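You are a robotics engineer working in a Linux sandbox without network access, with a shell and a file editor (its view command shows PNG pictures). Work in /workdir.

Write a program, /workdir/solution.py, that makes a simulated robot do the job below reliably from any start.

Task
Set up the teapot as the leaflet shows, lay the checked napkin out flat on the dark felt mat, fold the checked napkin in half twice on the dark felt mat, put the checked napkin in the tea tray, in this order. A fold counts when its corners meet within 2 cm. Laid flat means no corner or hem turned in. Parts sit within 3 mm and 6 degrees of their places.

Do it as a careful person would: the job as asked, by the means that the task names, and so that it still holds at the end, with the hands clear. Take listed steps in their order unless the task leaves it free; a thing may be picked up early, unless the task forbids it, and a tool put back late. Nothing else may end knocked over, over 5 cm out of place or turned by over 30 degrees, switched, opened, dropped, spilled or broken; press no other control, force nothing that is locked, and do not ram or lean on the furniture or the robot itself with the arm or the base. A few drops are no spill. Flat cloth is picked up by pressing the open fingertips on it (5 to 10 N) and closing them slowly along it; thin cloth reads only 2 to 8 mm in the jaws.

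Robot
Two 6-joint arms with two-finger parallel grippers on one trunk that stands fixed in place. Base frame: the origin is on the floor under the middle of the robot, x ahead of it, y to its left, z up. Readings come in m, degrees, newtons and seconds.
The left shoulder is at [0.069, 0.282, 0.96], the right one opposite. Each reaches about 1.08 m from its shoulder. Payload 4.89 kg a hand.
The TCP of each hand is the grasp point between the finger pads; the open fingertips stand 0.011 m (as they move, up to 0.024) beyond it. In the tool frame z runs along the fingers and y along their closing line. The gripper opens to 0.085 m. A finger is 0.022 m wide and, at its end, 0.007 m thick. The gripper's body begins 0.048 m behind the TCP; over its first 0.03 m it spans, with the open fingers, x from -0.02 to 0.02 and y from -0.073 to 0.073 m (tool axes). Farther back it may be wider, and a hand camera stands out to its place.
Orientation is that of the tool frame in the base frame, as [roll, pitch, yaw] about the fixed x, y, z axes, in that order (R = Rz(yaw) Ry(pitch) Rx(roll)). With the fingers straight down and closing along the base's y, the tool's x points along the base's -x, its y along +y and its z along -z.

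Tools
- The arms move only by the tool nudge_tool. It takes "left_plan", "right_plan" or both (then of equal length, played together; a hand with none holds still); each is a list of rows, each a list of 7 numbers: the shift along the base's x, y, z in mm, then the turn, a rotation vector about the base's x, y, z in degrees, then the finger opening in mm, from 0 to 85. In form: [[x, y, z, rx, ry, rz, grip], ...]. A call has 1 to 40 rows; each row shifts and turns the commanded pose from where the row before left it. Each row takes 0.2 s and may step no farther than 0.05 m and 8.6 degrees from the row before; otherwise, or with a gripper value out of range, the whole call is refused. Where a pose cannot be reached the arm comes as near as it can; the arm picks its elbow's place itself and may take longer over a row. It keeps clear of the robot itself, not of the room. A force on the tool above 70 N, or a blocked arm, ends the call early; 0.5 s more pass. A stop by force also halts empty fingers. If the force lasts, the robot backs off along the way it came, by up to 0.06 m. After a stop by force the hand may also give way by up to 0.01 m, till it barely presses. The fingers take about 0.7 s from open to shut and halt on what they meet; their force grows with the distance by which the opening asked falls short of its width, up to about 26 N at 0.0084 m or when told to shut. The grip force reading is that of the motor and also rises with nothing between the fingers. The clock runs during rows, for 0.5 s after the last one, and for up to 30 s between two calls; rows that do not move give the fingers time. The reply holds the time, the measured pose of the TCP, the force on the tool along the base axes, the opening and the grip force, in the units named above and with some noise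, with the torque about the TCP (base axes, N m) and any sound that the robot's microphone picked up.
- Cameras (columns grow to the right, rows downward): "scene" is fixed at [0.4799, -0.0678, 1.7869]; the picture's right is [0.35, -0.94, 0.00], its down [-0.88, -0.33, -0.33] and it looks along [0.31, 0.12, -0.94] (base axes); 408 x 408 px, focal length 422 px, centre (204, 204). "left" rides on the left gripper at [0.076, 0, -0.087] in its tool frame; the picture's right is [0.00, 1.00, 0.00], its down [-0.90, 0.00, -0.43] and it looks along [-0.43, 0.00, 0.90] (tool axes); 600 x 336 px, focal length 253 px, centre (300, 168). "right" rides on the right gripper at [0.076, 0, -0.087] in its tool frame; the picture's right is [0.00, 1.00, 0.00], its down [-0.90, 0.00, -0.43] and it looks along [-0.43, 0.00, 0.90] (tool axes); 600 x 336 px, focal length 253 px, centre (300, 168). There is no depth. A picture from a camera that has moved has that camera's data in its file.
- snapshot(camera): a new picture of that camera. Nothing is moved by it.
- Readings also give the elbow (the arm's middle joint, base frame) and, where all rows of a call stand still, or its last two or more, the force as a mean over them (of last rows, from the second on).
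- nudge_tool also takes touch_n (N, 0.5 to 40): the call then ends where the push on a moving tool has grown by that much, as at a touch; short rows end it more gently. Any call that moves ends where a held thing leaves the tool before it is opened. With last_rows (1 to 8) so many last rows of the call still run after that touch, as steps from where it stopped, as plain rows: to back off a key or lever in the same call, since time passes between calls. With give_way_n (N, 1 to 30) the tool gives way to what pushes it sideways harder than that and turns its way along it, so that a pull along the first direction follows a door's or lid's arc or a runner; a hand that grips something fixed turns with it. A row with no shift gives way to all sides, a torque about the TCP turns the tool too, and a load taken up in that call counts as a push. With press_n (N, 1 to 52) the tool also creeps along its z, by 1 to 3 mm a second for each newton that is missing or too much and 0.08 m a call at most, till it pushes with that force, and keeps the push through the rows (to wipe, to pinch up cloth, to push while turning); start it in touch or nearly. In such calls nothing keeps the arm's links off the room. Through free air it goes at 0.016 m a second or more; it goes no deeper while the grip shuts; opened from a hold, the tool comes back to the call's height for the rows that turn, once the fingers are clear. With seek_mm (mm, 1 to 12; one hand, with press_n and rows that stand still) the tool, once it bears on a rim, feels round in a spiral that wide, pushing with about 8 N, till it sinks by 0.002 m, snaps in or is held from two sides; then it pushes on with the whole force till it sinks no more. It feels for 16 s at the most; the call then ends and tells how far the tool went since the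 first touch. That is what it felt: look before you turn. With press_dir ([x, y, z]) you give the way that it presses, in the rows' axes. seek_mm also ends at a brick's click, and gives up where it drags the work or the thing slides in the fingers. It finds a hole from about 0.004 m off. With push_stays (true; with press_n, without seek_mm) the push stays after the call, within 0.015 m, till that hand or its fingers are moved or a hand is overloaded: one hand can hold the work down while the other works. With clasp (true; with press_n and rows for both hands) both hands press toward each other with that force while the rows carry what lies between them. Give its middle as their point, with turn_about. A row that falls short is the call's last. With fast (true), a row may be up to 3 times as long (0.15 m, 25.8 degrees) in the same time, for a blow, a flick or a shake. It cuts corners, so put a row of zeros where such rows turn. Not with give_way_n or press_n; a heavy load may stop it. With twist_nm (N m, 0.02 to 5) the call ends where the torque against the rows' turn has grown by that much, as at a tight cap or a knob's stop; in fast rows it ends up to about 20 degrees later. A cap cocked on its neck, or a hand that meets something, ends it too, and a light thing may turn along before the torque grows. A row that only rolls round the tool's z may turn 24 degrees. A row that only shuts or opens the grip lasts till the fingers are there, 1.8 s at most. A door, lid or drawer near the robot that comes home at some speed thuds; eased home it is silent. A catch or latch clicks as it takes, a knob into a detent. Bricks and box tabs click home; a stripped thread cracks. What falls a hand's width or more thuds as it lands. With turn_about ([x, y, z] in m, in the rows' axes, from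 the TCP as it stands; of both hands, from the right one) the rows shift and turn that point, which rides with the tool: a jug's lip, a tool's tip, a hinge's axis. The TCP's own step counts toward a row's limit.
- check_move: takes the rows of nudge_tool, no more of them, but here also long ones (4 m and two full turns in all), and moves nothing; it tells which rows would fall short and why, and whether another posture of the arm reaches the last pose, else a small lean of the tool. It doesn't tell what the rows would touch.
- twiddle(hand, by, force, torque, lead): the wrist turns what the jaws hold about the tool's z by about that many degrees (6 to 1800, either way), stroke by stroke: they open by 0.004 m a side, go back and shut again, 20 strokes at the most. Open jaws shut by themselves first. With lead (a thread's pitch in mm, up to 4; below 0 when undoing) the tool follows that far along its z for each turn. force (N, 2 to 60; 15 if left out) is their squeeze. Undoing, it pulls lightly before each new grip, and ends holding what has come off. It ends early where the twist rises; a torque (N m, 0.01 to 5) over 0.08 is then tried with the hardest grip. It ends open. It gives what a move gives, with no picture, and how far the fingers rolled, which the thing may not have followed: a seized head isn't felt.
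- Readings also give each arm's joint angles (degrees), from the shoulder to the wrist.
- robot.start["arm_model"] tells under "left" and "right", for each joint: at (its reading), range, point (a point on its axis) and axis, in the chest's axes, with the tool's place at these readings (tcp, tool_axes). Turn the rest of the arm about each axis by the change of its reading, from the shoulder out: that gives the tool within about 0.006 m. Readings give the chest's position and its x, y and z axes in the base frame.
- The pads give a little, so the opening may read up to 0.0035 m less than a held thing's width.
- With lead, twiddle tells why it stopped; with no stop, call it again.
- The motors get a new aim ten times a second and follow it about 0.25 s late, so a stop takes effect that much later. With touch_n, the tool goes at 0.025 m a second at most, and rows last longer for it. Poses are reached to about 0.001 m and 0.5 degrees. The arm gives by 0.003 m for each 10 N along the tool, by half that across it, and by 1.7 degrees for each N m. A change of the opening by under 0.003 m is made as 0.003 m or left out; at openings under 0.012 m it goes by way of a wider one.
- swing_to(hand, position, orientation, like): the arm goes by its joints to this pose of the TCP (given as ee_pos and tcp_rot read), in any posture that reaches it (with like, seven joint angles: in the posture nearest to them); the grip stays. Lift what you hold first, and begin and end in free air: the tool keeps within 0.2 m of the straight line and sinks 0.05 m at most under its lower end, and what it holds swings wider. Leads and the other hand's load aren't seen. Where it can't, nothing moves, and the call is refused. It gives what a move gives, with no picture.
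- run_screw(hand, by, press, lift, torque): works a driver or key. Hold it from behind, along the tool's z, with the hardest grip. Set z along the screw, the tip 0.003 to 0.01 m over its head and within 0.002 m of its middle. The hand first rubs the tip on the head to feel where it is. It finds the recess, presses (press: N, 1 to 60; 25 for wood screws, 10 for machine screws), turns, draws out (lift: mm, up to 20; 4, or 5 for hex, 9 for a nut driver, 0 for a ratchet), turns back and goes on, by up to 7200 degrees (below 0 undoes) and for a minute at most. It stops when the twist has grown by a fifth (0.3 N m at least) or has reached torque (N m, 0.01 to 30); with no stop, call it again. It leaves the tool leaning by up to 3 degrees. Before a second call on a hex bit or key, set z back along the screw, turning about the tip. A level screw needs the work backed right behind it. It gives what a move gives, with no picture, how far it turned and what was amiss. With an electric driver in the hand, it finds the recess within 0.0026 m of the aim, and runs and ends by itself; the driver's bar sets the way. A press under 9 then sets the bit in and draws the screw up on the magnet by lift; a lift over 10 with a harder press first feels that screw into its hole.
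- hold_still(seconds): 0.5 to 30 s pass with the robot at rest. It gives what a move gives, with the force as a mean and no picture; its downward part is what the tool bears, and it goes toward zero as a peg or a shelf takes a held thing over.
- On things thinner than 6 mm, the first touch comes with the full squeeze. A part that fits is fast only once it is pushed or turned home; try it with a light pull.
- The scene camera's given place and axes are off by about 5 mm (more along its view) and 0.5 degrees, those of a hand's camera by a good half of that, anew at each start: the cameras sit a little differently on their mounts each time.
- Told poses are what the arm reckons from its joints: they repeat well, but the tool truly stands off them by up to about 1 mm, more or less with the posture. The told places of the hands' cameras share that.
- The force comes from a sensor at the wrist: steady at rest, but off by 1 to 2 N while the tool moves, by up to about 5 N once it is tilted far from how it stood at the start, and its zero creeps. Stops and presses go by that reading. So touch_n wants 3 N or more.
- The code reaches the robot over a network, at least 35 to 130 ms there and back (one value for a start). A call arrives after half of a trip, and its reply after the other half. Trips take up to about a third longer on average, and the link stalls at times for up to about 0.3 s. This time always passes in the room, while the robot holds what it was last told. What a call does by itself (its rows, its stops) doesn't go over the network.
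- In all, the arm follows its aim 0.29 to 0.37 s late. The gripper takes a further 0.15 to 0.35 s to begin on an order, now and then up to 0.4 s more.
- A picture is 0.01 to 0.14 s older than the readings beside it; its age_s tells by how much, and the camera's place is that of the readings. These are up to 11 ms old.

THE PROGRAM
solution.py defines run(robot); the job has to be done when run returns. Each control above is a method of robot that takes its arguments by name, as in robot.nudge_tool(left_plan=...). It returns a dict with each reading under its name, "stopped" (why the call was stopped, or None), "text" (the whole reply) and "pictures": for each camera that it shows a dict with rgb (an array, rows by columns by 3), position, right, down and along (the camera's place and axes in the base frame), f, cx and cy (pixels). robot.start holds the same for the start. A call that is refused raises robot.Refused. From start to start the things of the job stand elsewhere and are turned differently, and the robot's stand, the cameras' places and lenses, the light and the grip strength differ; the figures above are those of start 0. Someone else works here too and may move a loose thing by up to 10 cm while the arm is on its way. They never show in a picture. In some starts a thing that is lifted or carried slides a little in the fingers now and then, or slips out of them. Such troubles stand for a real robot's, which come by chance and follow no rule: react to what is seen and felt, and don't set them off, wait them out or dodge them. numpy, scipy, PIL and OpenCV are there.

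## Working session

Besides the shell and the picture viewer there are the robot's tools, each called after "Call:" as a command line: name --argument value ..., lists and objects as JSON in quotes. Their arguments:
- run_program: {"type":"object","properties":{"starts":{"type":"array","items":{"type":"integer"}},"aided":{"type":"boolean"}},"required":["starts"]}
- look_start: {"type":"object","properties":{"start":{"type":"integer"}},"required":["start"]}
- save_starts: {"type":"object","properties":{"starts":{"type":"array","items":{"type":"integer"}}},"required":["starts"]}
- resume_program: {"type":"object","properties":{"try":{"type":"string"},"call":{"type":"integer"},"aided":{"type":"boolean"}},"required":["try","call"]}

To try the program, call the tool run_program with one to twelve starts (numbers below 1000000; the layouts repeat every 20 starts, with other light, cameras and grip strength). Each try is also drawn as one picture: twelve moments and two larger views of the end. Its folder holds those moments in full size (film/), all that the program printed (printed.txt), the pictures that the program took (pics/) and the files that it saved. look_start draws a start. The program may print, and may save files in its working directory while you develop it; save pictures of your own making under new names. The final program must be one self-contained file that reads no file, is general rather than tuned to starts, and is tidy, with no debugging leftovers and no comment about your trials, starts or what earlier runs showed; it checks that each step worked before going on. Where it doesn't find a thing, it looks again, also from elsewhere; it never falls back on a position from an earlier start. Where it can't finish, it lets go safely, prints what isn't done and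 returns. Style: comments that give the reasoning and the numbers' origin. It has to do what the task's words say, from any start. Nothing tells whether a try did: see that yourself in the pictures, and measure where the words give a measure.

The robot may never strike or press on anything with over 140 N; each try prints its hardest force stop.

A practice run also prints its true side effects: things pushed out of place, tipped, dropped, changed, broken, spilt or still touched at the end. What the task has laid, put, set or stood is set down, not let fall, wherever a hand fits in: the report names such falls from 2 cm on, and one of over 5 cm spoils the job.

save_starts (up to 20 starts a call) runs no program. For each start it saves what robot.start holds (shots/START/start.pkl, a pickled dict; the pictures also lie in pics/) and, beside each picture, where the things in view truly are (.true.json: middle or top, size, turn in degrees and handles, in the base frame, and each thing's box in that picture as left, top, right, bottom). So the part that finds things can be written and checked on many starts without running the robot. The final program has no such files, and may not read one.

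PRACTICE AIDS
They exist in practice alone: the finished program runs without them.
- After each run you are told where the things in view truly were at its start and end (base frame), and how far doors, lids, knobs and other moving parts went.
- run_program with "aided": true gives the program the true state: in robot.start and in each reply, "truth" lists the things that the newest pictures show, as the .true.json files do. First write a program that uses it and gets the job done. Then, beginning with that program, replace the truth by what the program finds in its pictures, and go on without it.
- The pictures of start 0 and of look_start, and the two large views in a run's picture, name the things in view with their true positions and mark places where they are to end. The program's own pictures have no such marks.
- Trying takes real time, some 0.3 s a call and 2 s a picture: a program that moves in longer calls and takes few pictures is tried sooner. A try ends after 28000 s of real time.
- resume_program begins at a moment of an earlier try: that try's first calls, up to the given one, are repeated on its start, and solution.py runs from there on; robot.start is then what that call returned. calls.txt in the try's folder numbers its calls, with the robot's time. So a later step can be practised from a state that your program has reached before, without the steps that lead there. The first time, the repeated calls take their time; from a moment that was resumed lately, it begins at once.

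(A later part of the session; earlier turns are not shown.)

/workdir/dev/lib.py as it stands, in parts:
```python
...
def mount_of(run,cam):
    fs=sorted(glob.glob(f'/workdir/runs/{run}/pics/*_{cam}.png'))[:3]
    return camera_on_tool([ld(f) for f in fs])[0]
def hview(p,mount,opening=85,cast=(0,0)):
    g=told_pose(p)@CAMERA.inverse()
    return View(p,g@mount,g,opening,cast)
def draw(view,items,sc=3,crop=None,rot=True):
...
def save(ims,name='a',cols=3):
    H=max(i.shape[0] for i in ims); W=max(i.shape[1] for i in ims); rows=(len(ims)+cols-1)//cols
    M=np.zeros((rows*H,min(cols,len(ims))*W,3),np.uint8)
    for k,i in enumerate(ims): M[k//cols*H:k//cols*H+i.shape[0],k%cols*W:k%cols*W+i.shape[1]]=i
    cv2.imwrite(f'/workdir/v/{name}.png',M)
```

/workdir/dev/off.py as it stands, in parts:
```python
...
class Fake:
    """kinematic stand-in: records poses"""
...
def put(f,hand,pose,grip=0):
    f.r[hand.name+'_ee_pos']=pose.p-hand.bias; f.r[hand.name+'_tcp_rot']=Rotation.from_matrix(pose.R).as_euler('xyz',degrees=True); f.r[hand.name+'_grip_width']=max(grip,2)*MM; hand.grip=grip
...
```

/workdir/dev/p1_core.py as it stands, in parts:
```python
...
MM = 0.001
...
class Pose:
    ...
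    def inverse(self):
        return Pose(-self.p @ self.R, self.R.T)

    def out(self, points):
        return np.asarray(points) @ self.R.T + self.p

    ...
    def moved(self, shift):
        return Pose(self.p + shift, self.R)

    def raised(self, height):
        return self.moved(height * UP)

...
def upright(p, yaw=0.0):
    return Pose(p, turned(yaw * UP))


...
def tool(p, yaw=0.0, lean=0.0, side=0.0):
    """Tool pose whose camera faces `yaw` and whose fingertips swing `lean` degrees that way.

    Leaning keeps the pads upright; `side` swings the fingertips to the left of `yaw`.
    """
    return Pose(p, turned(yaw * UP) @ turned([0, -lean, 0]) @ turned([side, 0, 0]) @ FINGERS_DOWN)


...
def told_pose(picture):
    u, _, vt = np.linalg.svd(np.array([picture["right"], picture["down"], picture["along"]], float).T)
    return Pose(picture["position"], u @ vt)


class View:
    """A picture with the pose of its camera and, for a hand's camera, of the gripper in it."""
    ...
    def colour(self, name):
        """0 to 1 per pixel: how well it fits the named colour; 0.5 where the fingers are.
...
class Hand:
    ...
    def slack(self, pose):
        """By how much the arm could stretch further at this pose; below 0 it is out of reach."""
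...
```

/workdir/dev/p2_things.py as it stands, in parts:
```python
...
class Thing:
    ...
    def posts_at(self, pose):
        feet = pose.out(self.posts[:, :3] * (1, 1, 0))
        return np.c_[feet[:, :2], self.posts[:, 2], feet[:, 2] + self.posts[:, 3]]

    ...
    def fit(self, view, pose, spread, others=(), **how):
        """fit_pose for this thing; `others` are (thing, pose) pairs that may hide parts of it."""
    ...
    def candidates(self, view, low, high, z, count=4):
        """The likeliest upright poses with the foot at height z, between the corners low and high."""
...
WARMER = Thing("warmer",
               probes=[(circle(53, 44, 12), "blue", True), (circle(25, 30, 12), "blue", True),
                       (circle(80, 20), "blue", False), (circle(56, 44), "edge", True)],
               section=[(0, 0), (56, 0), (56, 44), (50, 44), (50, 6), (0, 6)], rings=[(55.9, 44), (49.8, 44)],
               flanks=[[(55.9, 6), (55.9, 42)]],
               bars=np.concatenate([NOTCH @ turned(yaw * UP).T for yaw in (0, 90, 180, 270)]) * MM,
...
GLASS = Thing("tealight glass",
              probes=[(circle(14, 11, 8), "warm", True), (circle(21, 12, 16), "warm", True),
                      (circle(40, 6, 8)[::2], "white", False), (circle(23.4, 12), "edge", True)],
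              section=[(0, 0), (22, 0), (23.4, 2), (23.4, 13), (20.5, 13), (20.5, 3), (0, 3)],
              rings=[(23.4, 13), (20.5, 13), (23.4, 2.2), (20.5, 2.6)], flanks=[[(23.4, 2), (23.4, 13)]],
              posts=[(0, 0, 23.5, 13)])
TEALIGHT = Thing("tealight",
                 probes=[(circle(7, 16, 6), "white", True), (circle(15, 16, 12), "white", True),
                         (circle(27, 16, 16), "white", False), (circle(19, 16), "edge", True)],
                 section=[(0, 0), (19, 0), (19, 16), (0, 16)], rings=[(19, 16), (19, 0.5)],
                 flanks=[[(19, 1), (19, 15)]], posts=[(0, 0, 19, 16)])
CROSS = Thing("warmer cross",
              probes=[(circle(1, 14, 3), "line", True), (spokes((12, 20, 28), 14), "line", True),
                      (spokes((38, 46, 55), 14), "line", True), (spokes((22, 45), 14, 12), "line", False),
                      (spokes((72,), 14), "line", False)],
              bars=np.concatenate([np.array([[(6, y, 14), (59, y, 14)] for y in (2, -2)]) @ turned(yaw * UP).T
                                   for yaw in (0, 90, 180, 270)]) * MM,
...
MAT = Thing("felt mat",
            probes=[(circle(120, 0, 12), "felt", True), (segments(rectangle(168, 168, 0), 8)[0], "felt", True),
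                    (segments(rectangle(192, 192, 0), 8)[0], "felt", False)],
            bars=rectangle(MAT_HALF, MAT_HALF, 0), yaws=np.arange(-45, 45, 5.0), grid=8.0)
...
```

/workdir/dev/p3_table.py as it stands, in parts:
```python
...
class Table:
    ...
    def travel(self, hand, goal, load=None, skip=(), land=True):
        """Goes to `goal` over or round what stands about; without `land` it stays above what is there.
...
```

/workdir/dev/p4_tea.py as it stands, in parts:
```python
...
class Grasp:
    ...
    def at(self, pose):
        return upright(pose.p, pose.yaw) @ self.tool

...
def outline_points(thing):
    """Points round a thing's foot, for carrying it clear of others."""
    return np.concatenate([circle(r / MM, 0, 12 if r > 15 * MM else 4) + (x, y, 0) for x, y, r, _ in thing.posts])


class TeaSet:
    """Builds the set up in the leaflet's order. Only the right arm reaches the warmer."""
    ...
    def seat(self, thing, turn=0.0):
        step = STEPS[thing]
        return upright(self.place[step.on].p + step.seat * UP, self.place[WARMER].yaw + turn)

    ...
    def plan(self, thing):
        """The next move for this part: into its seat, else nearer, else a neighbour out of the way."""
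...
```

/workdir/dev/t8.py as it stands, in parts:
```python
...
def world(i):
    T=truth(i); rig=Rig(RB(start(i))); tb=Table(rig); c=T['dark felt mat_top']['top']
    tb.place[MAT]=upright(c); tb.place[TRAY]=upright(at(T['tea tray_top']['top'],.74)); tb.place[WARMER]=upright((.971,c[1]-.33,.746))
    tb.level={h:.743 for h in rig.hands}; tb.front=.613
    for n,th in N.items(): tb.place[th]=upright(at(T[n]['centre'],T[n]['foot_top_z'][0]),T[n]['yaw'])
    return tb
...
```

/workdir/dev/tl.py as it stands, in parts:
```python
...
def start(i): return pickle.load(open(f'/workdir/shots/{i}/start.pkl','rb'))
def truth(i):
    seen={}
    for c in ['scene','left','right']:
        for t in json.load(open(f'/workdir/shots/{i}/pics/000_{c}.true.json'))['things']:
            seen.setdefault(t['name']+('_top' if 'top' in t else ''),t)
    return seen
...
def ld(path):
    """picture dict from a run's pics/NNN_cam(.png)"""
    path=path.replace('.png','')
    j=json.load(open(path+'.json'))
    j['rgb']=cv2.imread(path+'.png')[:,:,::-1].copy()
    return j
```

View /workdir/v/a.png

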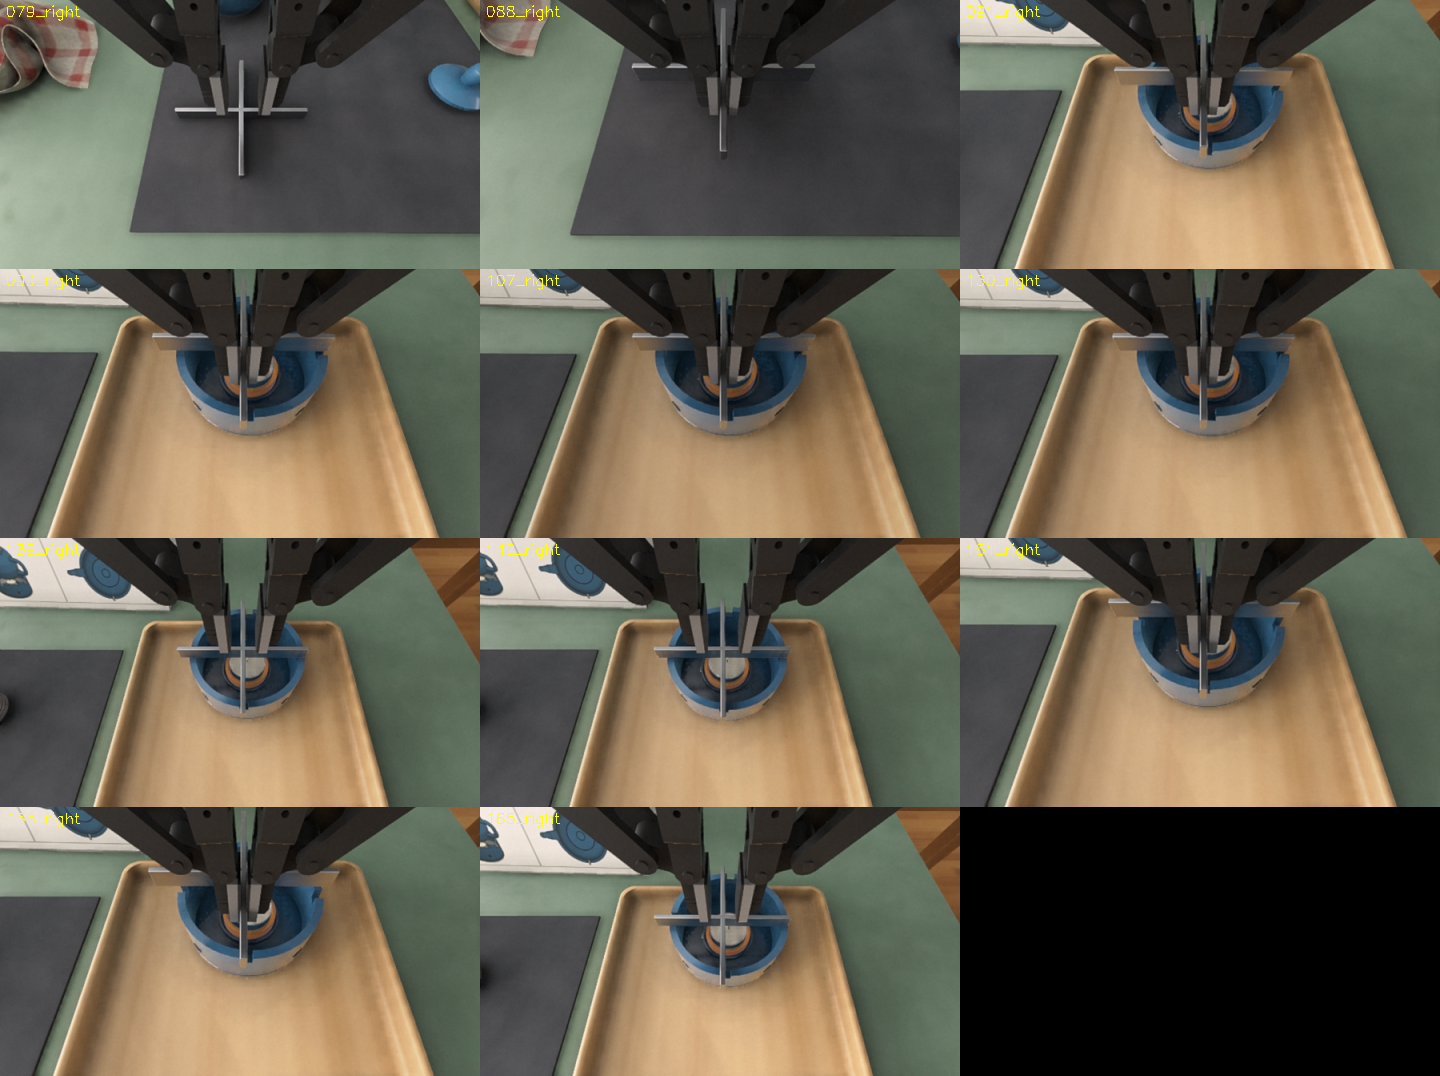

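View /workdir/v/b.png

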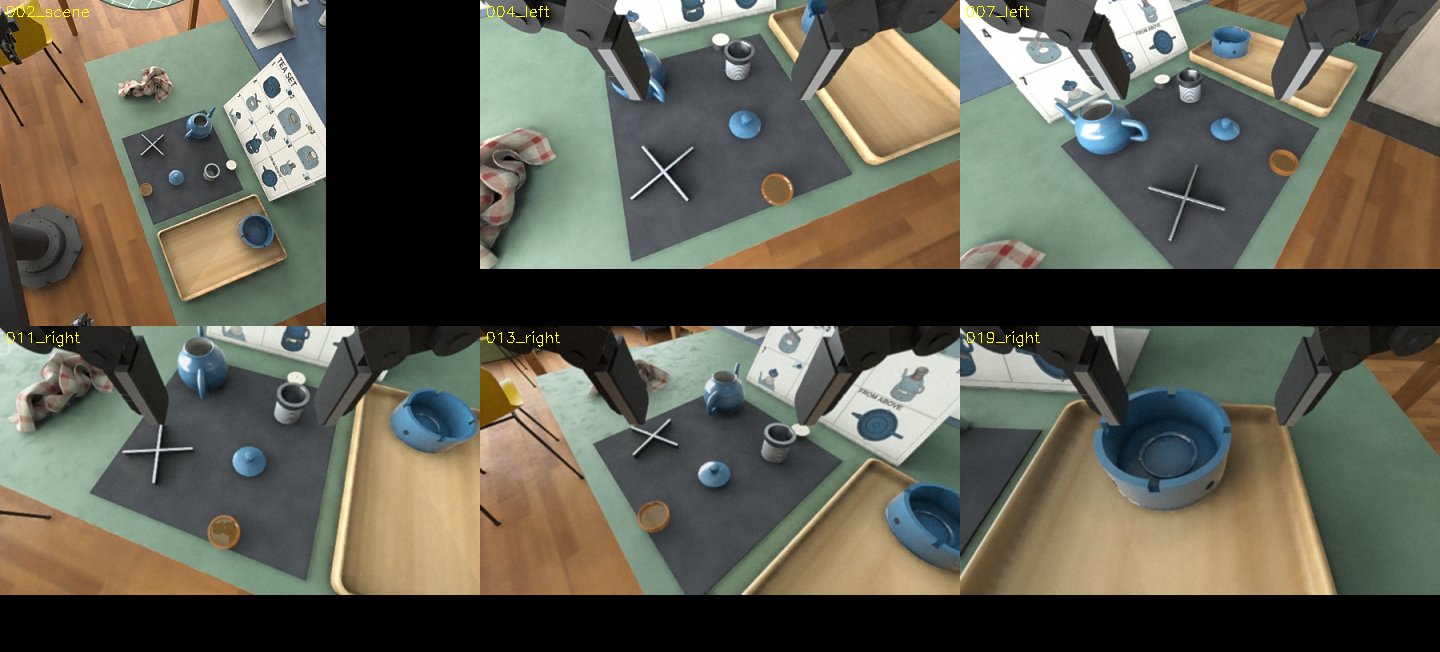

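```bash
cd /workdir/dev; cat off.py t9.py; ls ../shots; cat ../runs/065_start8/pics/091_right.json | head -c 900; ls ../runs/065_start8/pics | grep true | head
```

```text
from cv import *
exec(open('/workdir/dev/dbg.py').read())
def seen_view(path):
    d=pickle.load(open('/workdir/runs/'+path+'.pkl','rb'))
    v=View(dict(rgb=d['rgb'],f=d['f'],cx=d['c'][0]+.5,cy=d['c'][1]+.5),Pose(*d['cam']),None if d['grip'] is None else Pose(*d['grip']),d['opening'],d['cast'])
    return Sheet(v,d['low'],d['low']+np.array(d['shape'])*MM-1e-6,d['z']),d['t']
class Fake:
    """kinematic stand-in: records poses"""
    def __init__(s,start): s.start=start; s.r={k:v for k,v in start.items() if k!='pictures'}; s.r['stopped']=None; s.log=[]
    def hold_still(s,**k): return s.r
    def nudge_tool(s,**k):
        n=len(k.get('left_plan',k.get('right_plan')))
        for i in range(n):
            for h in ('left','right'):
                if h+'_plan' in k:
                    row=k[h+'_plan'][i]
                    assert np.linalg.norm(row[:3])<=50.01 and np.linalg.norm(row[3:6])<=8.61,row
                    s.r[h+'_ee_pos']=np.array(s.r[h+'_ee_pos'])+np.array(row[:3])*MM
                    R=turned(row[3:6])@Rotation.from_euler('xyz',s.r[h+'_tcp_rot'],degrees=True).as_matrix()
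                    s.r[h+'_tcp_rot']=Rotation.from_matrix(R).as_euler('xyz',degrees=True)
                    s.r[h+'_grip_width']=max(row[6],2)*MM
            s.log.append([h.pose for h in s.rig.hands]+[[h.opening for h in s.rig.hands]])
        return s.r
def fake(c=-0.03):
    st=S('009_start1'); f=Fake(st['start']); table=load_state(f,'/workdir/runs/009_start1/state.pkl'); f.rig=table.rig
    for t in table.place: table.place[t]=table.place[t].moved((0,c+0.03,0))
    return f,table
def put(f,hand,pose,grip=0):
    f.r[hand.name+'_ee_pos']=pose.p-hand.bias; f.r[hand.name+'_tcp_rot']=Rotation.from_matrix(pose.R).as_euler('xyz',degrees=True); f.r[hand.name+'_grip_width']=max(grip,2)*MM; hand.grip=grip
def report(f,table,label):
    L,R=table.rig.hands; posts=table.posts()
    sl=np.array([[L.slack(a),R.slack(b)] for a,b,_ in f.log])
    cl=np.array([[table.clearance(p.out(gripper_points(o)),posts) for p,o in zip((a,b),w)] for a,b,w in f.log])
    hh=[np.linalg.norm(a.out(gripper_points(w[0]))[:,None]-b.out(gripper_points(w[1])),axis=2).min() for a,b,w in f.log]
    lo=np.array([[p.out(gripper_points(o)[-81:])[:,2].min()-0.743 for p,o in zip((a,b),w)] for a,b,w in f.log])
    print(label,'slack',sl.min(0),sl.argmin(0),'/',len(sl),'clear',cl.min(0),cl.argmin(0),'hands',round(min(hh),3),'body z',lo.min(0)); f.log.clear()
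def snap(*a): pass
def seen(*a): pass
from off import *
import lib; lib.snap=snap; lib.seen=seen; lib.note=lambda *a: print(*a) if a[0]=='REACH' else None
class Sh:
    def __init__(s,p,yaw,half): s.f=upright(p,yaw); s.h=np.array(half); s.middle=s.f.p
    def box(s): return s.f,s.h
    def square(s): return [Corner(s.f.out((x*s.h[0],y*s.h[1],0)),None) for x in (-1,1) for y in (1,-1)]
for c in (0.07,-0.03,-0.13):
    f,table=fake(c); n=Napkin(table); L,R=n.hands
    n.folded=lambda *a: None; n.sheet=lambda *a: None; L.view=R.view=lambda: None
    def oe(hand,point,yaw,span,lean,inset):
        pose=n.on_cloth(hand, upright(point,yaw).out((inset+0.011,0,0)),span,yaw,lean); hand.set_grip(OPEN); table.travel(hand,reachable(hand, (tilted(backed(pose, 0.06), tilt, 0) for tilt in range(0, 21, 5)))); print(hand.name,hand.slack(pose),hand.slack(pose.raised(0.05))); return pose
    n.on_edge=oe
    sh=n.shut
    def shut(*h):
        sh(*h); f.r['left_grip_width']=0.003 if L in h else f.r['left_grip_width']
    n.shut=shut
    table.park(); f.log.clear()
    n.fold_once(Sh((0.82,c,0.745),3,(0.139,0.139))); report(f,table,'f1 %.2f'%c)
    table.park(); f.log.clear()
    n.fold_twice(Sh(n.mat.p+(-0.015,0.025-0.05*c,0),n.slant,(0.07,0.139))); report(f,table,'f2')
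    table.park(); f.log.clear()
    n.stow(Sh(n.mat.p-(0,0.05+0.3*c,0),-5,(0.07,0.07))); report(f,table,'stow')
0
1
10
11
12
13
14
15
16
17
18
19
2
3
4
5
6
7
8
9
{"position": [0.8711, -0.3608, 0.914], "right": [0.0037, 1.0, 0.005], "down": [0.9013, -0.0055, 0.4332], "along": [0.4332, 0.0029, -0.9013], "f": 253.0, "cx": 300.0, "cy": 168.0, "age_s": 0.016}
```

```bash
cd /workdir/dev; cat cv.py lib.py tl.py; cat t8.py; cat ../runs/065_start8/pics/072_right.json
```

```text
from lib import *
def S(run):
    return pickle.load(open(f'/workdir/runs/{run}/state.pkl','rb'))
def pv(path, state):
    """view + truth from a shot() pickle"""
    r = pickle.load(open('/workdir/runs/'+path+'.pkl','rb')); cam, p = next(iter(r['pictures'].items()))
    t = [x for x in r.get('truth') or [] if x['name']=='checked napkin']
    if cam=='scene':
        v = View(p, told_pose(p).moved(state['shift']), cast=state['cast'])
    else:
        mp, mR, cast, level, grip = state['hands'][cam]
        v = hview(p, Pose(mp,mR), r['last'][cam+'_grip_width']*1000, cast)
    return v, (t[0] if t else None)
def ortho(v, c, half, z, res=1.0, img=None):
    s = np.arange(-half, half, res)*MM
    X, Y = np.meshgrid(-s, -s, indexing='ij')
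    P = np.dstack([c[0]+X, c[1]+Y, 0*X+z])
    return v.sample(v.rgb if img is None else img, v.pixel(P))
def show(sh, t=None, sc=1.0, half=200, label=''):
    v=sh.view; c=sh.middle if sh.found else at(sh.low+0.2,sh.z)
    im=ortho(v,c,half,sh.z,1/sc)[:,:,::-1].copy()
    def px(q): return (int((c[1]-q[1]+half*MM)/MM*sc),int((c[0]-q[0]+half*MM)/MM*sc))
    if sh.found:
        for p,cut in zip(sh.outline[::2],sh.cut[::2]): cv2.circle(im,px(p),0,(0,0,255) if cut else (255,255,0),-1)
        for k in sh.corners():
            col=(0,255,0) if k.true else (0,255,255)
            cv2.line(im,px(k.p),px(k.p-0.015*k.inward),col,2 if k.true else 1)
            if k.score>0.4: cv2.putText(im,"%d"%(k.score*100),px(k.p-0.02*k.inward+(0,0.015,0)),0,0.45,col,1)
    if t:
        for k,p in enumerate(t['own_corners']):
            q=v.on_level(v.pixel(np.array(p)),sh.z); cv2.circle(im,px(q),7,(255,0,0),1); cv2.putText(im,str(k),px(q+(-0.012,-0.008,0)),0,0.4,(255,0,0),1)
    cv2.putText(im,label,(4,14),0,0.5,(0,0,255),1)
    return im
import os
_d=os.path.dirname(os.path.abspath(__file__))
import glob
for _f in sorted(glob.glob(_d+'/p[0-9]_*.py')): exec(compile(open(_f).read(),_f,'exec'))
from tl import *
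def mount_of(run,cam):
    fs=sorted(glob.glob(f'/workdir/runs/{run}/pics/*_{cam}.png'))[:3]
    return camera_on_tool([ld(f) for f in fs])[0]
def hview(p,mount,opening=85,cast=(0,0)):
    g=told_pose(p)@CAMERA.inverse()
    return View(p,g@mount,g,opening,cast)
def draw(view,items,sc=3,crop=None,rot=True):
    im=cv2.resize(view.rgb[:,:,::-1],None,fx=sc,fy=sc,interpolation=cv2.INTER_CUBIC)
    allp=[]
    for th,pose in items:
        pts,t=th.edges(pose.into(view.camera.p)); pts=pose.out(pts); pts=pts[view.shows(pts)]
        px=(view.pixel(pts)+.5)*sc-.5; allp.append(px)
        for x,y in px: cv2.circle(im,(int(round(x)),int(round(y))),1,(0,0,255),-1)
    if crop:
        a=np.concatenate(allp); c=(a.min(0)+a.max(0))/2
        im=cv2.getRectSubPix(im,(crop,crop),tuple(map(float,c)))
    return cv2.rotate(im,cv2.ROTATE_180) if rot else im
def save(ims,name='a',cols=3):
    H=max(i.shape[0] for i in ims); W=max(i.shape[1] for i in ims); rows=(len(ims)+cols-1)//cols
    M=np.zeros((rows*H,min(cols,len(ims))*W,3),np.uint8)
    for k,i in enumerate(ims): M[k//cols*H:k//cols*H+i.shape[0],k%cols*W:k%cols*W+i.shape[1]]=i
    cv2.imwrite(f'/workdir/v/{name}.png',M)
import pickle, json, numpy as np
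np.set_printoptions(suppress=True,precision=2,linewidth=190)
def start(i): return pickle.load(open(f'/workdir/shots/{i}/start.pkl','rb'))
def truth(i):
    seen={}
    for c in ['scene','left','right']:
        for t in json.load(open(f'/workdir/shots/{i}/pics/000_{c}.true.json'))['things']:
            seen.setdefault(t['name']+('_top' if 'top' in t else ''),t)
    return seen
class RB:
    def __init__(s,st): s.start=st
import cv2, glob
def ld(path):
    """picture dict from a run's pics/NNN_cam(.png)"""
    path=path.replace('.png','')
    j=json.load(open(path+'.json'))
    j['rgb']=cv2.imread(path+'.png')[:,:,::-1].copy()
    return j
from lib import *
import time,sys
N={'tealight glass':GLASS,'tealight':TEALIGHT,'warmer cross':CROSS,'teapot':POT,'tea infuser':INFUSER,'teapot lid':LID}
def world(i):
    T=truth(i); rig=Rig(RB(start(i))); tb=Table(rig); c=T['dark felt mat_top']['top']
    tb.place[MAT]=upright(c); tb.place[TRAY]=upright(at(T['tea tray_top']['top'],.74)); tb.place[WARMER]=upright((.971,c[1]-.33,.746))
    tb.level={h:.743 for h in rig.hands}; tb.front=.613
    for n,th in N.items(): tb.place[th]=upright(at(T[n]['centre'],T[n]['foot_top_z'][0]),T[n]['yaw'])
    return tb
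if __name__=='__main__':
  for i in range(20):
    tb=world(i); ts=TeaSet(tb); line=f'{i:2d}'; t0=time.time()
    for th in PARTS:
        line+=' |'
        for k in range(5):
            try: h,g,P=ts.plan(th)
            except Stuck as e: line+=' STUCK'; break
            done=P.p[2]>.749
            line+=f" {g.thing.name.split()[-1][:4]}:{h.name[0]} y{g.yaw:.0f} l{g.lean}"+(f">{yaw_and_swing(g.at(P))[0]:.0f}" if done else f" ->{apart(P.p,tb.place[g.thing].p)*100:.0f}cm")
            tb.place[g.thing]=P
            if done: break
        ts.seated.append(th)
    print(line,'%.0fs'%(time.time()-t0))
{"position": [0.8887, -0.3667, 0.9283], "right": [-0.0684, 0.9977, 0.0016], "down": [0.8874, 0.0601, 0.457], "along": [0.4558, 0.0327, -0.8895], "f": 253.0, "cx": 300.0, "cy": 168.0, "age_s": 0.039}
```

```bash
cd /workdir/dev; cat > u1.py <<'E'
from lib import *
np.set_printoptions(precision=4)
run='065_start8'
m=mount_of(run,'right')
W=upright((0.9705,-0.3602,0.7467),-0.247)
ims=[]
for n,op in (('019',85),('034',46),('045',59),('062',38),('072',50),('091',4),('099',4),('139',16),('165',16)):
    v=hview(ld(f'/workdir/runs/{run}/pics/{n}_right'),m,op)
    best=max((WARMER.fit(v,W.moved((dx*MM,dy*MM,0)),(5,5,0,0,0,3),reaches=(5,3,2,1.5)) for dx in(-4,0,4) for dy in (-8,-4,0,4)),key=lambda r:r[1])
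    print(n,(best[0].p-W.p)/MM,best[0].yaw,best[1])
    ims.append(draw(v,[(WARMER,W)],2,420))
save(ims,'a',3)
E
python u1.py; sed -n 1,85p ../runs/065_start8/calls.txt | tr '\n' ';' | sed 's/nudge_tool/n/g; s/ s / /g'
```

```text
019 [-0.031  -0.0426  0.    ] -0.26992129197222364 0.90625
034 [0.0823 0.2959 0.    ] -0.11867732874525427 0.8962264150943396
045 [ 0.1434 -0.1394  0.    ] -0.1278921922027628 0.9090909090909091
062 [0.1746 0.0644 0.    ] -0.14153865666069929 0.89
072 [0.1166 0.1219 0.    ] -0.13093672894953945 0.8899082568807339
091 [ 4.0986 -5.8653  0.    ] -3.5422926156123835 0.9333333333333333
099 [ 4.2773 -5.3992  0.    ] -3.7568514757879887 0.8928571428571429
139 [ 4.1124 -6.0752  0.    ] -1.5726346926037036 0.8695652173913043
165 [ 4.0782 -5.8003  0.    ] -0.1404099869818486 0.7802197802197802
1 2.4 n;2 2.5 snapshot;3 6.8 n;4 6.9 snapshot;5 8.9 n;6 8.9 snapshot;7 12.1 n;8 16.2 n;9 16.3 snapshot;10 18.2 n;11 18.3 snapshot;12 21.3 n;13 22.0 snapshot;14 30.9 n;15 30.9 snapshot;16 34.5 n;17 34.5 snapshot;18 36.7 n;19 40.1 n;20 40.1 snapshot;21 41.5 n;22 43.2 n;23 45.6 n;24 47.0 n;25 47.1 snapshot;26 54.2 n;27 54.3 snapshot;28 55.9 n;29 57.1 n;30 58.2 n;31 59.4 n;32 61.1 n;33 62.8 n;34 64.2 n;35 65.5 n;36 65.6 snapshot;37 69.4 n;38 69.5 snapshot;39 71.6 n;40 76.1 n;41 76.2 snapshot;42 78.3 n;43 79.5 n;44 80.7 n;45 82.2 n;46 84.5 n;47 85.8 n;48 85.9 snapshot;49 91.2 n;50 91.3 snapshot;51 92.7 n;52 93.8 n;53 95.0 n;54 96.2 n;55 98.4 n;56 100.0 n;57 101.4 n;58 102.7 n;59 102.8 snapshot;60 106.6 n;61 106.7 snapshot;62 108.5 n;63 112.5 n;64 112.6 snapshot;65 113.8 n;66 115.0 n;67 116.2 n;68 117.3 n;69 118.9 n;70 120.4 n;71 121.8 n;72 121.9 snapshot;73 129.1 n;74 129.3 snapshot;75 130.6 n;76 131.8 n;77 132.9 n;78 134.1 n;79 135.7 n;80 136.9 n;81 137.0 snapshot;82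 138.0 n;83 139.2 n;84 140.3 n;85 141.5 n;
```

View /workdir/v/a.png

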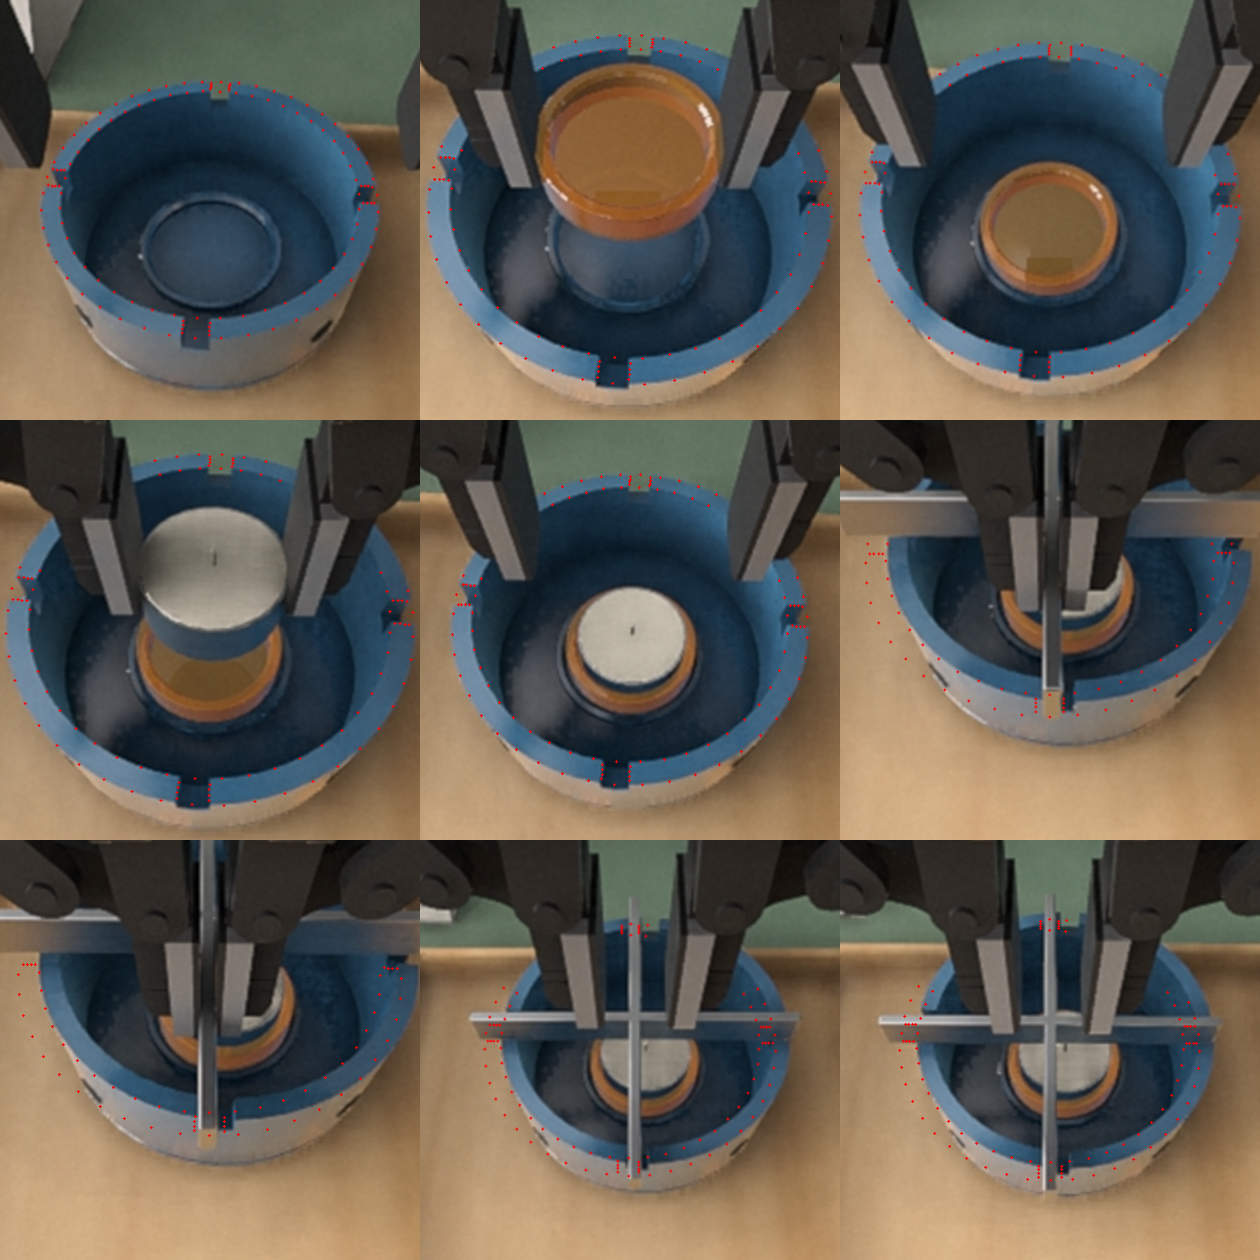

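```bash
cd /workdir/dev; cat > u2.py <<'E'
from t8 import *
from off import Fake, put
import lib
np.set_printoptions(precision=4)
tb=world(8); rig=tb.rig
f=Fake(start(8)); f.rig=rig; rig.robot=f; rig.reading=f.r
ts=TeaSet(tb)
for th in (GLASS,TEALIGHT): tb.place[th]=ts.seat(th); ts.seated.append(th)
h,g,goal=ts.plan(CROSS)
st=g.at(tb.place[CROSS]).raised(0.01)
put(f,h,st,4)
held=g.tool.inverse()
load=held.out(outline_points(CROSS))
tb.travel(h,g.at(goal).raised(0.01),load,skip=[CROSS],land=False)
wp=WARMER.posts_at(tb.place[WARMER])
for a,b,w in f.log:
    P=b.out(load)
    d=(np.linalg.norm(P[:,None,:2]-wp[:,:2],axis=2)-wp[:,2]).min()
    print((b@held).p, 'gap xy %.3f z %.3f'%(d,P[:,2].min()-0.79), 'slack %.3f'%h.slack(b))
E
python u2.py; cat ../runs/065_start8/printed.txt | tail -5
```

```text
[0.7484 0.0451 0.7545] gap xy 0.353 z -0.035 slack 0.113
[0.7488 0.0252 0.7561] gap xy 0.336 z -0.034 slack 0.124
[0.7492 0.0054 0.7576] gap xy 0.320 z -0.032 slack 0.134
[ 0.7496 -0.0145  0.7591] gap xy 0.304 z -0.031 slack 0.144
[ 0.7499 -0.0344  0.7607] gap xy 0.288 z -0.029 slack 0.154
[ 0.7503 -0.0539  0.7644] gap xy 0.273 z -0.026 slack 0.163
[ 0.7528 -0.0707  0.7707] gap xy 0.259 z -0.019 slack 0.168
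[ 0.7605 -0.0822  0.7836] gap xy 0.245 z -0.006 slack 0.165
[ 0.7725 -0.0981  0.7851] gap xy 0.225 z -0.005 slack 0.160
[ 0.7846 -0.1139  0.7855] gap xy 0.206 z -0.004 slack 0.156
[ 0.7966 -0.1298  0.7855] gap xy 0.186 z -0.004 slack 0.151
[ 0.8086 -0.1457  0.7855] gap xy 0.166 z -0.004 slack 0.145
[ 0.8207 -0.1616  0.7855] gap xy 0.146 z -0.004 slack 0.139
[ 0.8327 -0.1775  0.7855] gap xy 0.127 z -0.004 slack 0.133
[ 0.8436 -0.1919  0.7793] gap xy 0.109 z -0.011 slack 0.128
[ 0.855  -0.2069  0.7767] gap xy 0.091 z -0.013 slack 0.121
[ 0.867  -0.2227  0.7782] gap xy 0.071 z -0.012 slack 0.113
[ 0.879  -0.2385  0.7797] gap xy 0.052 z -0.010 slack 0.105
[ 0.891  -0.2544  0.7813] gap xy 0.033 z -0.009 slack 0.097
[ 0.8992 -0.2653  0.7957] gap xy 0.020 z 0.006 slack 0.089
[ 0.9108 -0.2806  0.7986] gap xy 0.003 z 0.009 slack 0.079
[ 0.9228 -0.2964  0.7995] gap xy -0.003 z 0.010 slack 0.070
[ 0.9349 -0.3123  0.7995] gap xy -0.003 z 0.010 slack 0.060
[ 0.9469 -0.3282  0.7995] gap xy -0.003 z 0.010 slack 0.050
[ 0.959  -0.3441  0.7995] gap xy -0.002 z 0.010 slack 0.040
[ 0.971  -0.36    0.7995] gap xy -0.004 z 0.010 slack 0.029
refit teapot [ 1.9646 -2.0432  0.4116] 0.535 1.711 0.86
insert teapot gap 7.191 tilt 0.492 slack 0.008
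refit teapot [ 2.3077 -2.2167  4.2972] 0.058 1.215 0.647
sits teapot [ 2.3077 -2.2167  4.2972] 0.058 1.215
STUCK Stuck('the teapot is not in its place')
```

```bash
cd /workdir/dev; cat > u3.py <<'E'
from lib import *
np.set_printoptions(precision=4)
ims=[]
for d in sorted(glob.glob('/workdir/runs/065_start*')):
    p=ld(d+'/pics/002_scene'); v=View(p,told_pose(p))
    found=MAT.candidates(v,(0.5,-0.6),(1.1,0.6),0.743,1)
    r,sh=MAT.fit(v,found[0][0],(10,10,0,0,0,5))
    print(d[-7:],found[0][0].p,found[0][0].yaw,round(found[0][1],2),r.p,round(r.yaw,1),round(sh,2))
    if d.endswith(('t7','t8')):
        ims.append(draw(v,[(MAT,r)],3,700,False)); ims.append(cv2.cvtColor(cv2.resize((v.colour('felt')*255).astype(np.uint8),(700,700)),cv2.COLOR_GRAY2BGR))
save(ims,'a',2)
E
python u3.py
```

```text
_start0 [0.828 0.088 0.743] 0.0 0.88 [0.8265 0.0798 0.743 ] 0.2 0.96
start10 [ 0.836 -0.04   0.743] 0.0 0.74 [ 0.8397 -0.0322  0.743 ] 0.2 0.96
start11 [ 0.812 -0.024  0.743] 0.0 0.93 [ 0.817  -0.0204  0.743 ] -0.1 0.97
start13 [ 0.828 -0.032  0.743] 0.0 0.81 [ 0.8247 -0.0378  0.743 ] 0.2 0.96
start14 [ 0.836 -0.064  0.743] 0.0 0.81 [ 0.839  -0.0695  0.743 ] -0.2 0.97
start15 [0.836 0.016 0.743] 0.0 0.82 [0.8296 0.0214 0.743 ] 0.1 1.0
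_start2 [ 0.82  -0.04   0.743] 0.0 0.86 [ 0.8238 -0.0326  0.743 ] -0.1 0.96
_start3 [ 0.828 -0.024  0.743] 0.0 0.77 [ 0.828  -0.0263  0.743 ] 0.1 0.96
_start4 [ 0.82  -0.144  0.743] 0.0 0.79 [ 0.8272 -0.1359  0.743 ] -0.0 0.96
_start5 [ 0.828 -0.024  0.743] 0.0 0.88 [ 0.828  -0.0217  0.743 ] -0.1 1.0
_start7 [ 0.82  -0.048  0.743] 0.0 0.88 [ 0.8266 -0.0474  0.743 ] -0.5 0.71
_start8 [ 0.836 -0.032  0.743] 0.0 0.67 [ 0.8323 -0.0359  0.743 ] 0.2 1.0
```

View /workdir/v/a.png

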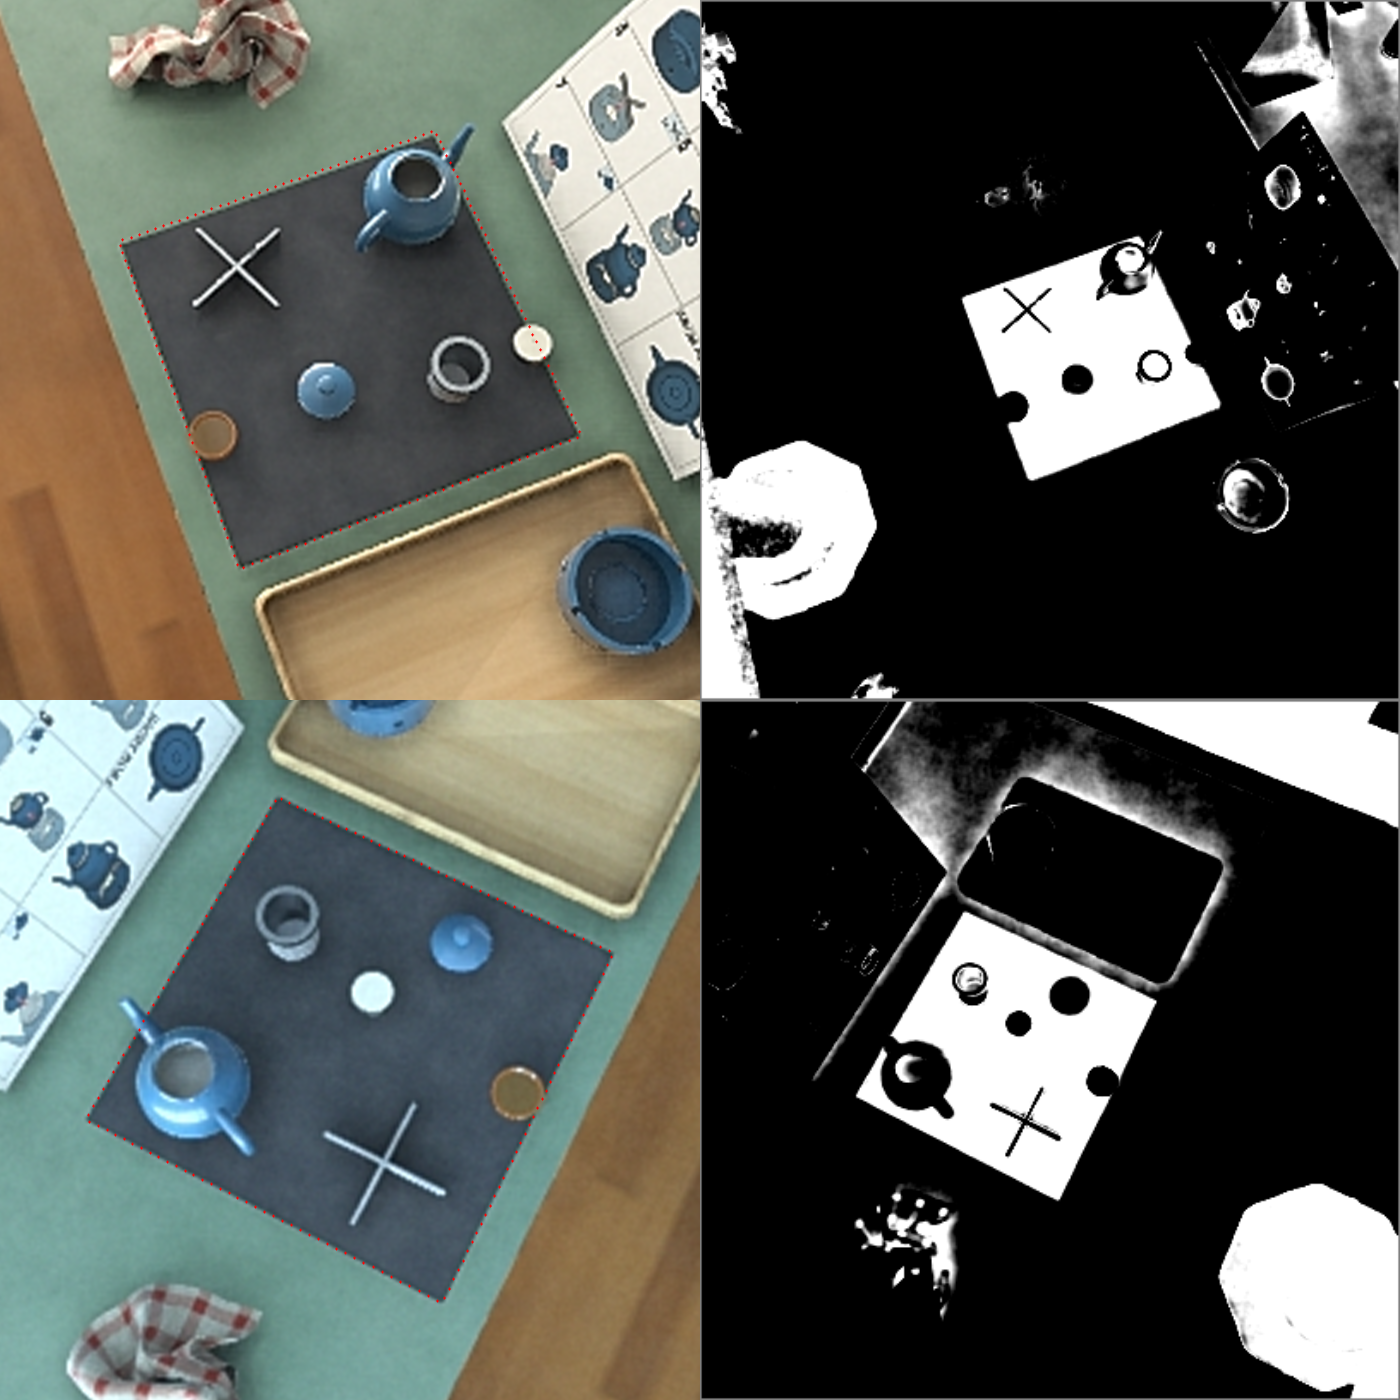

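```bash
cd /workdir/dev; cat > u4.py <<'E'
from lib import *
import time
np.set_printoptions(precision=4)
def best(view,mat):
    shifts=itertools.product((-0.018,0,0.018),(-0.018,0,0.018),(0,))
    return max((MAT.fit(view, mat.moved(s), (15, 15, 5, 0, 0, 3), reaches=(12, 8, 4, 2, 1.5, 1.5)) for s in shifts),key=lambda f:f[1])
rng=np.random.default_rng(0)
for d in sorted(glob.glob('/workdir/runs/065_start*')):
    k=int(d.split('start')[1]); c=np.array(truth(k)['dark felt mat_top']['top'])
    out=[]
    t0=time.time()
    for cam,ns in (('left',('004','007')),('right',('011','013'))):
        m=mount_of(d.split('/')[-1],cam)
        for n in ns:
            v=hview(ld(f'{d}/pics/{n}_{cam}'),m)
            R=[best(v,upright(c+at(rng.uniform(-0.028,0.028,2),0),rng.uniform(-1,1))) for _ in range(4)]
            out.append('%.1f/%.2f'%(max(np.linalg.norm(r[0].p-c) for r in R)/MM,min(r[1] for r in R)))
    print(k,out,round((time.time()-t0)/16,2))
E
python u4.py
```

```text
0 ['2.8/0.90', '3.2/0.90', '1.2/0.94', '1.4/0.92'] 0.26
10 ['1.6/0.86', '2.1/0.82', '2.3/0.92', '2.5/0.89'] 0.24
11 ['0.5/0.93', '0.3/0.91', '2.3/0.92', '1.9/0.94'] 0.25
13 ['1.6/0.83', '1.6/0.88', '1.2/0.87', '1.5/0.87'] 0.26
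14 ['2.6/0.91', '2.4/0.84', '0.3/0.93', '0.4/0.87'] 0.27
15 ['1.6/0.95', '1.8/0.95', '2.9/0.94', '4.1/0.89'] 0.25
2 ['2.8/0.91', '2.2/0.86', '0.5/0.94', '1.2/0.92'] 0.25
3 ['1.6/0.88', '2.3/0.91', '1.4/0.90', '1.9/0.88'] 0.25
4 ['1.0/0.92', '0.6/0.91', '1.2/0.91', '1.4/0.92'] 0.24
5 ['1.1/0.95', '0.6/0.91', '0.9/0.93', '1.3/0.93'] 0.25
7 ['2.9/0.95', '2.9/0.93', '0.4/0.88', '0.9/0.90'] 0.26
8 ['2.0/0.97', '2.3/0.91', '2.5/0.84', '2.2/0.87'] 0.26
```

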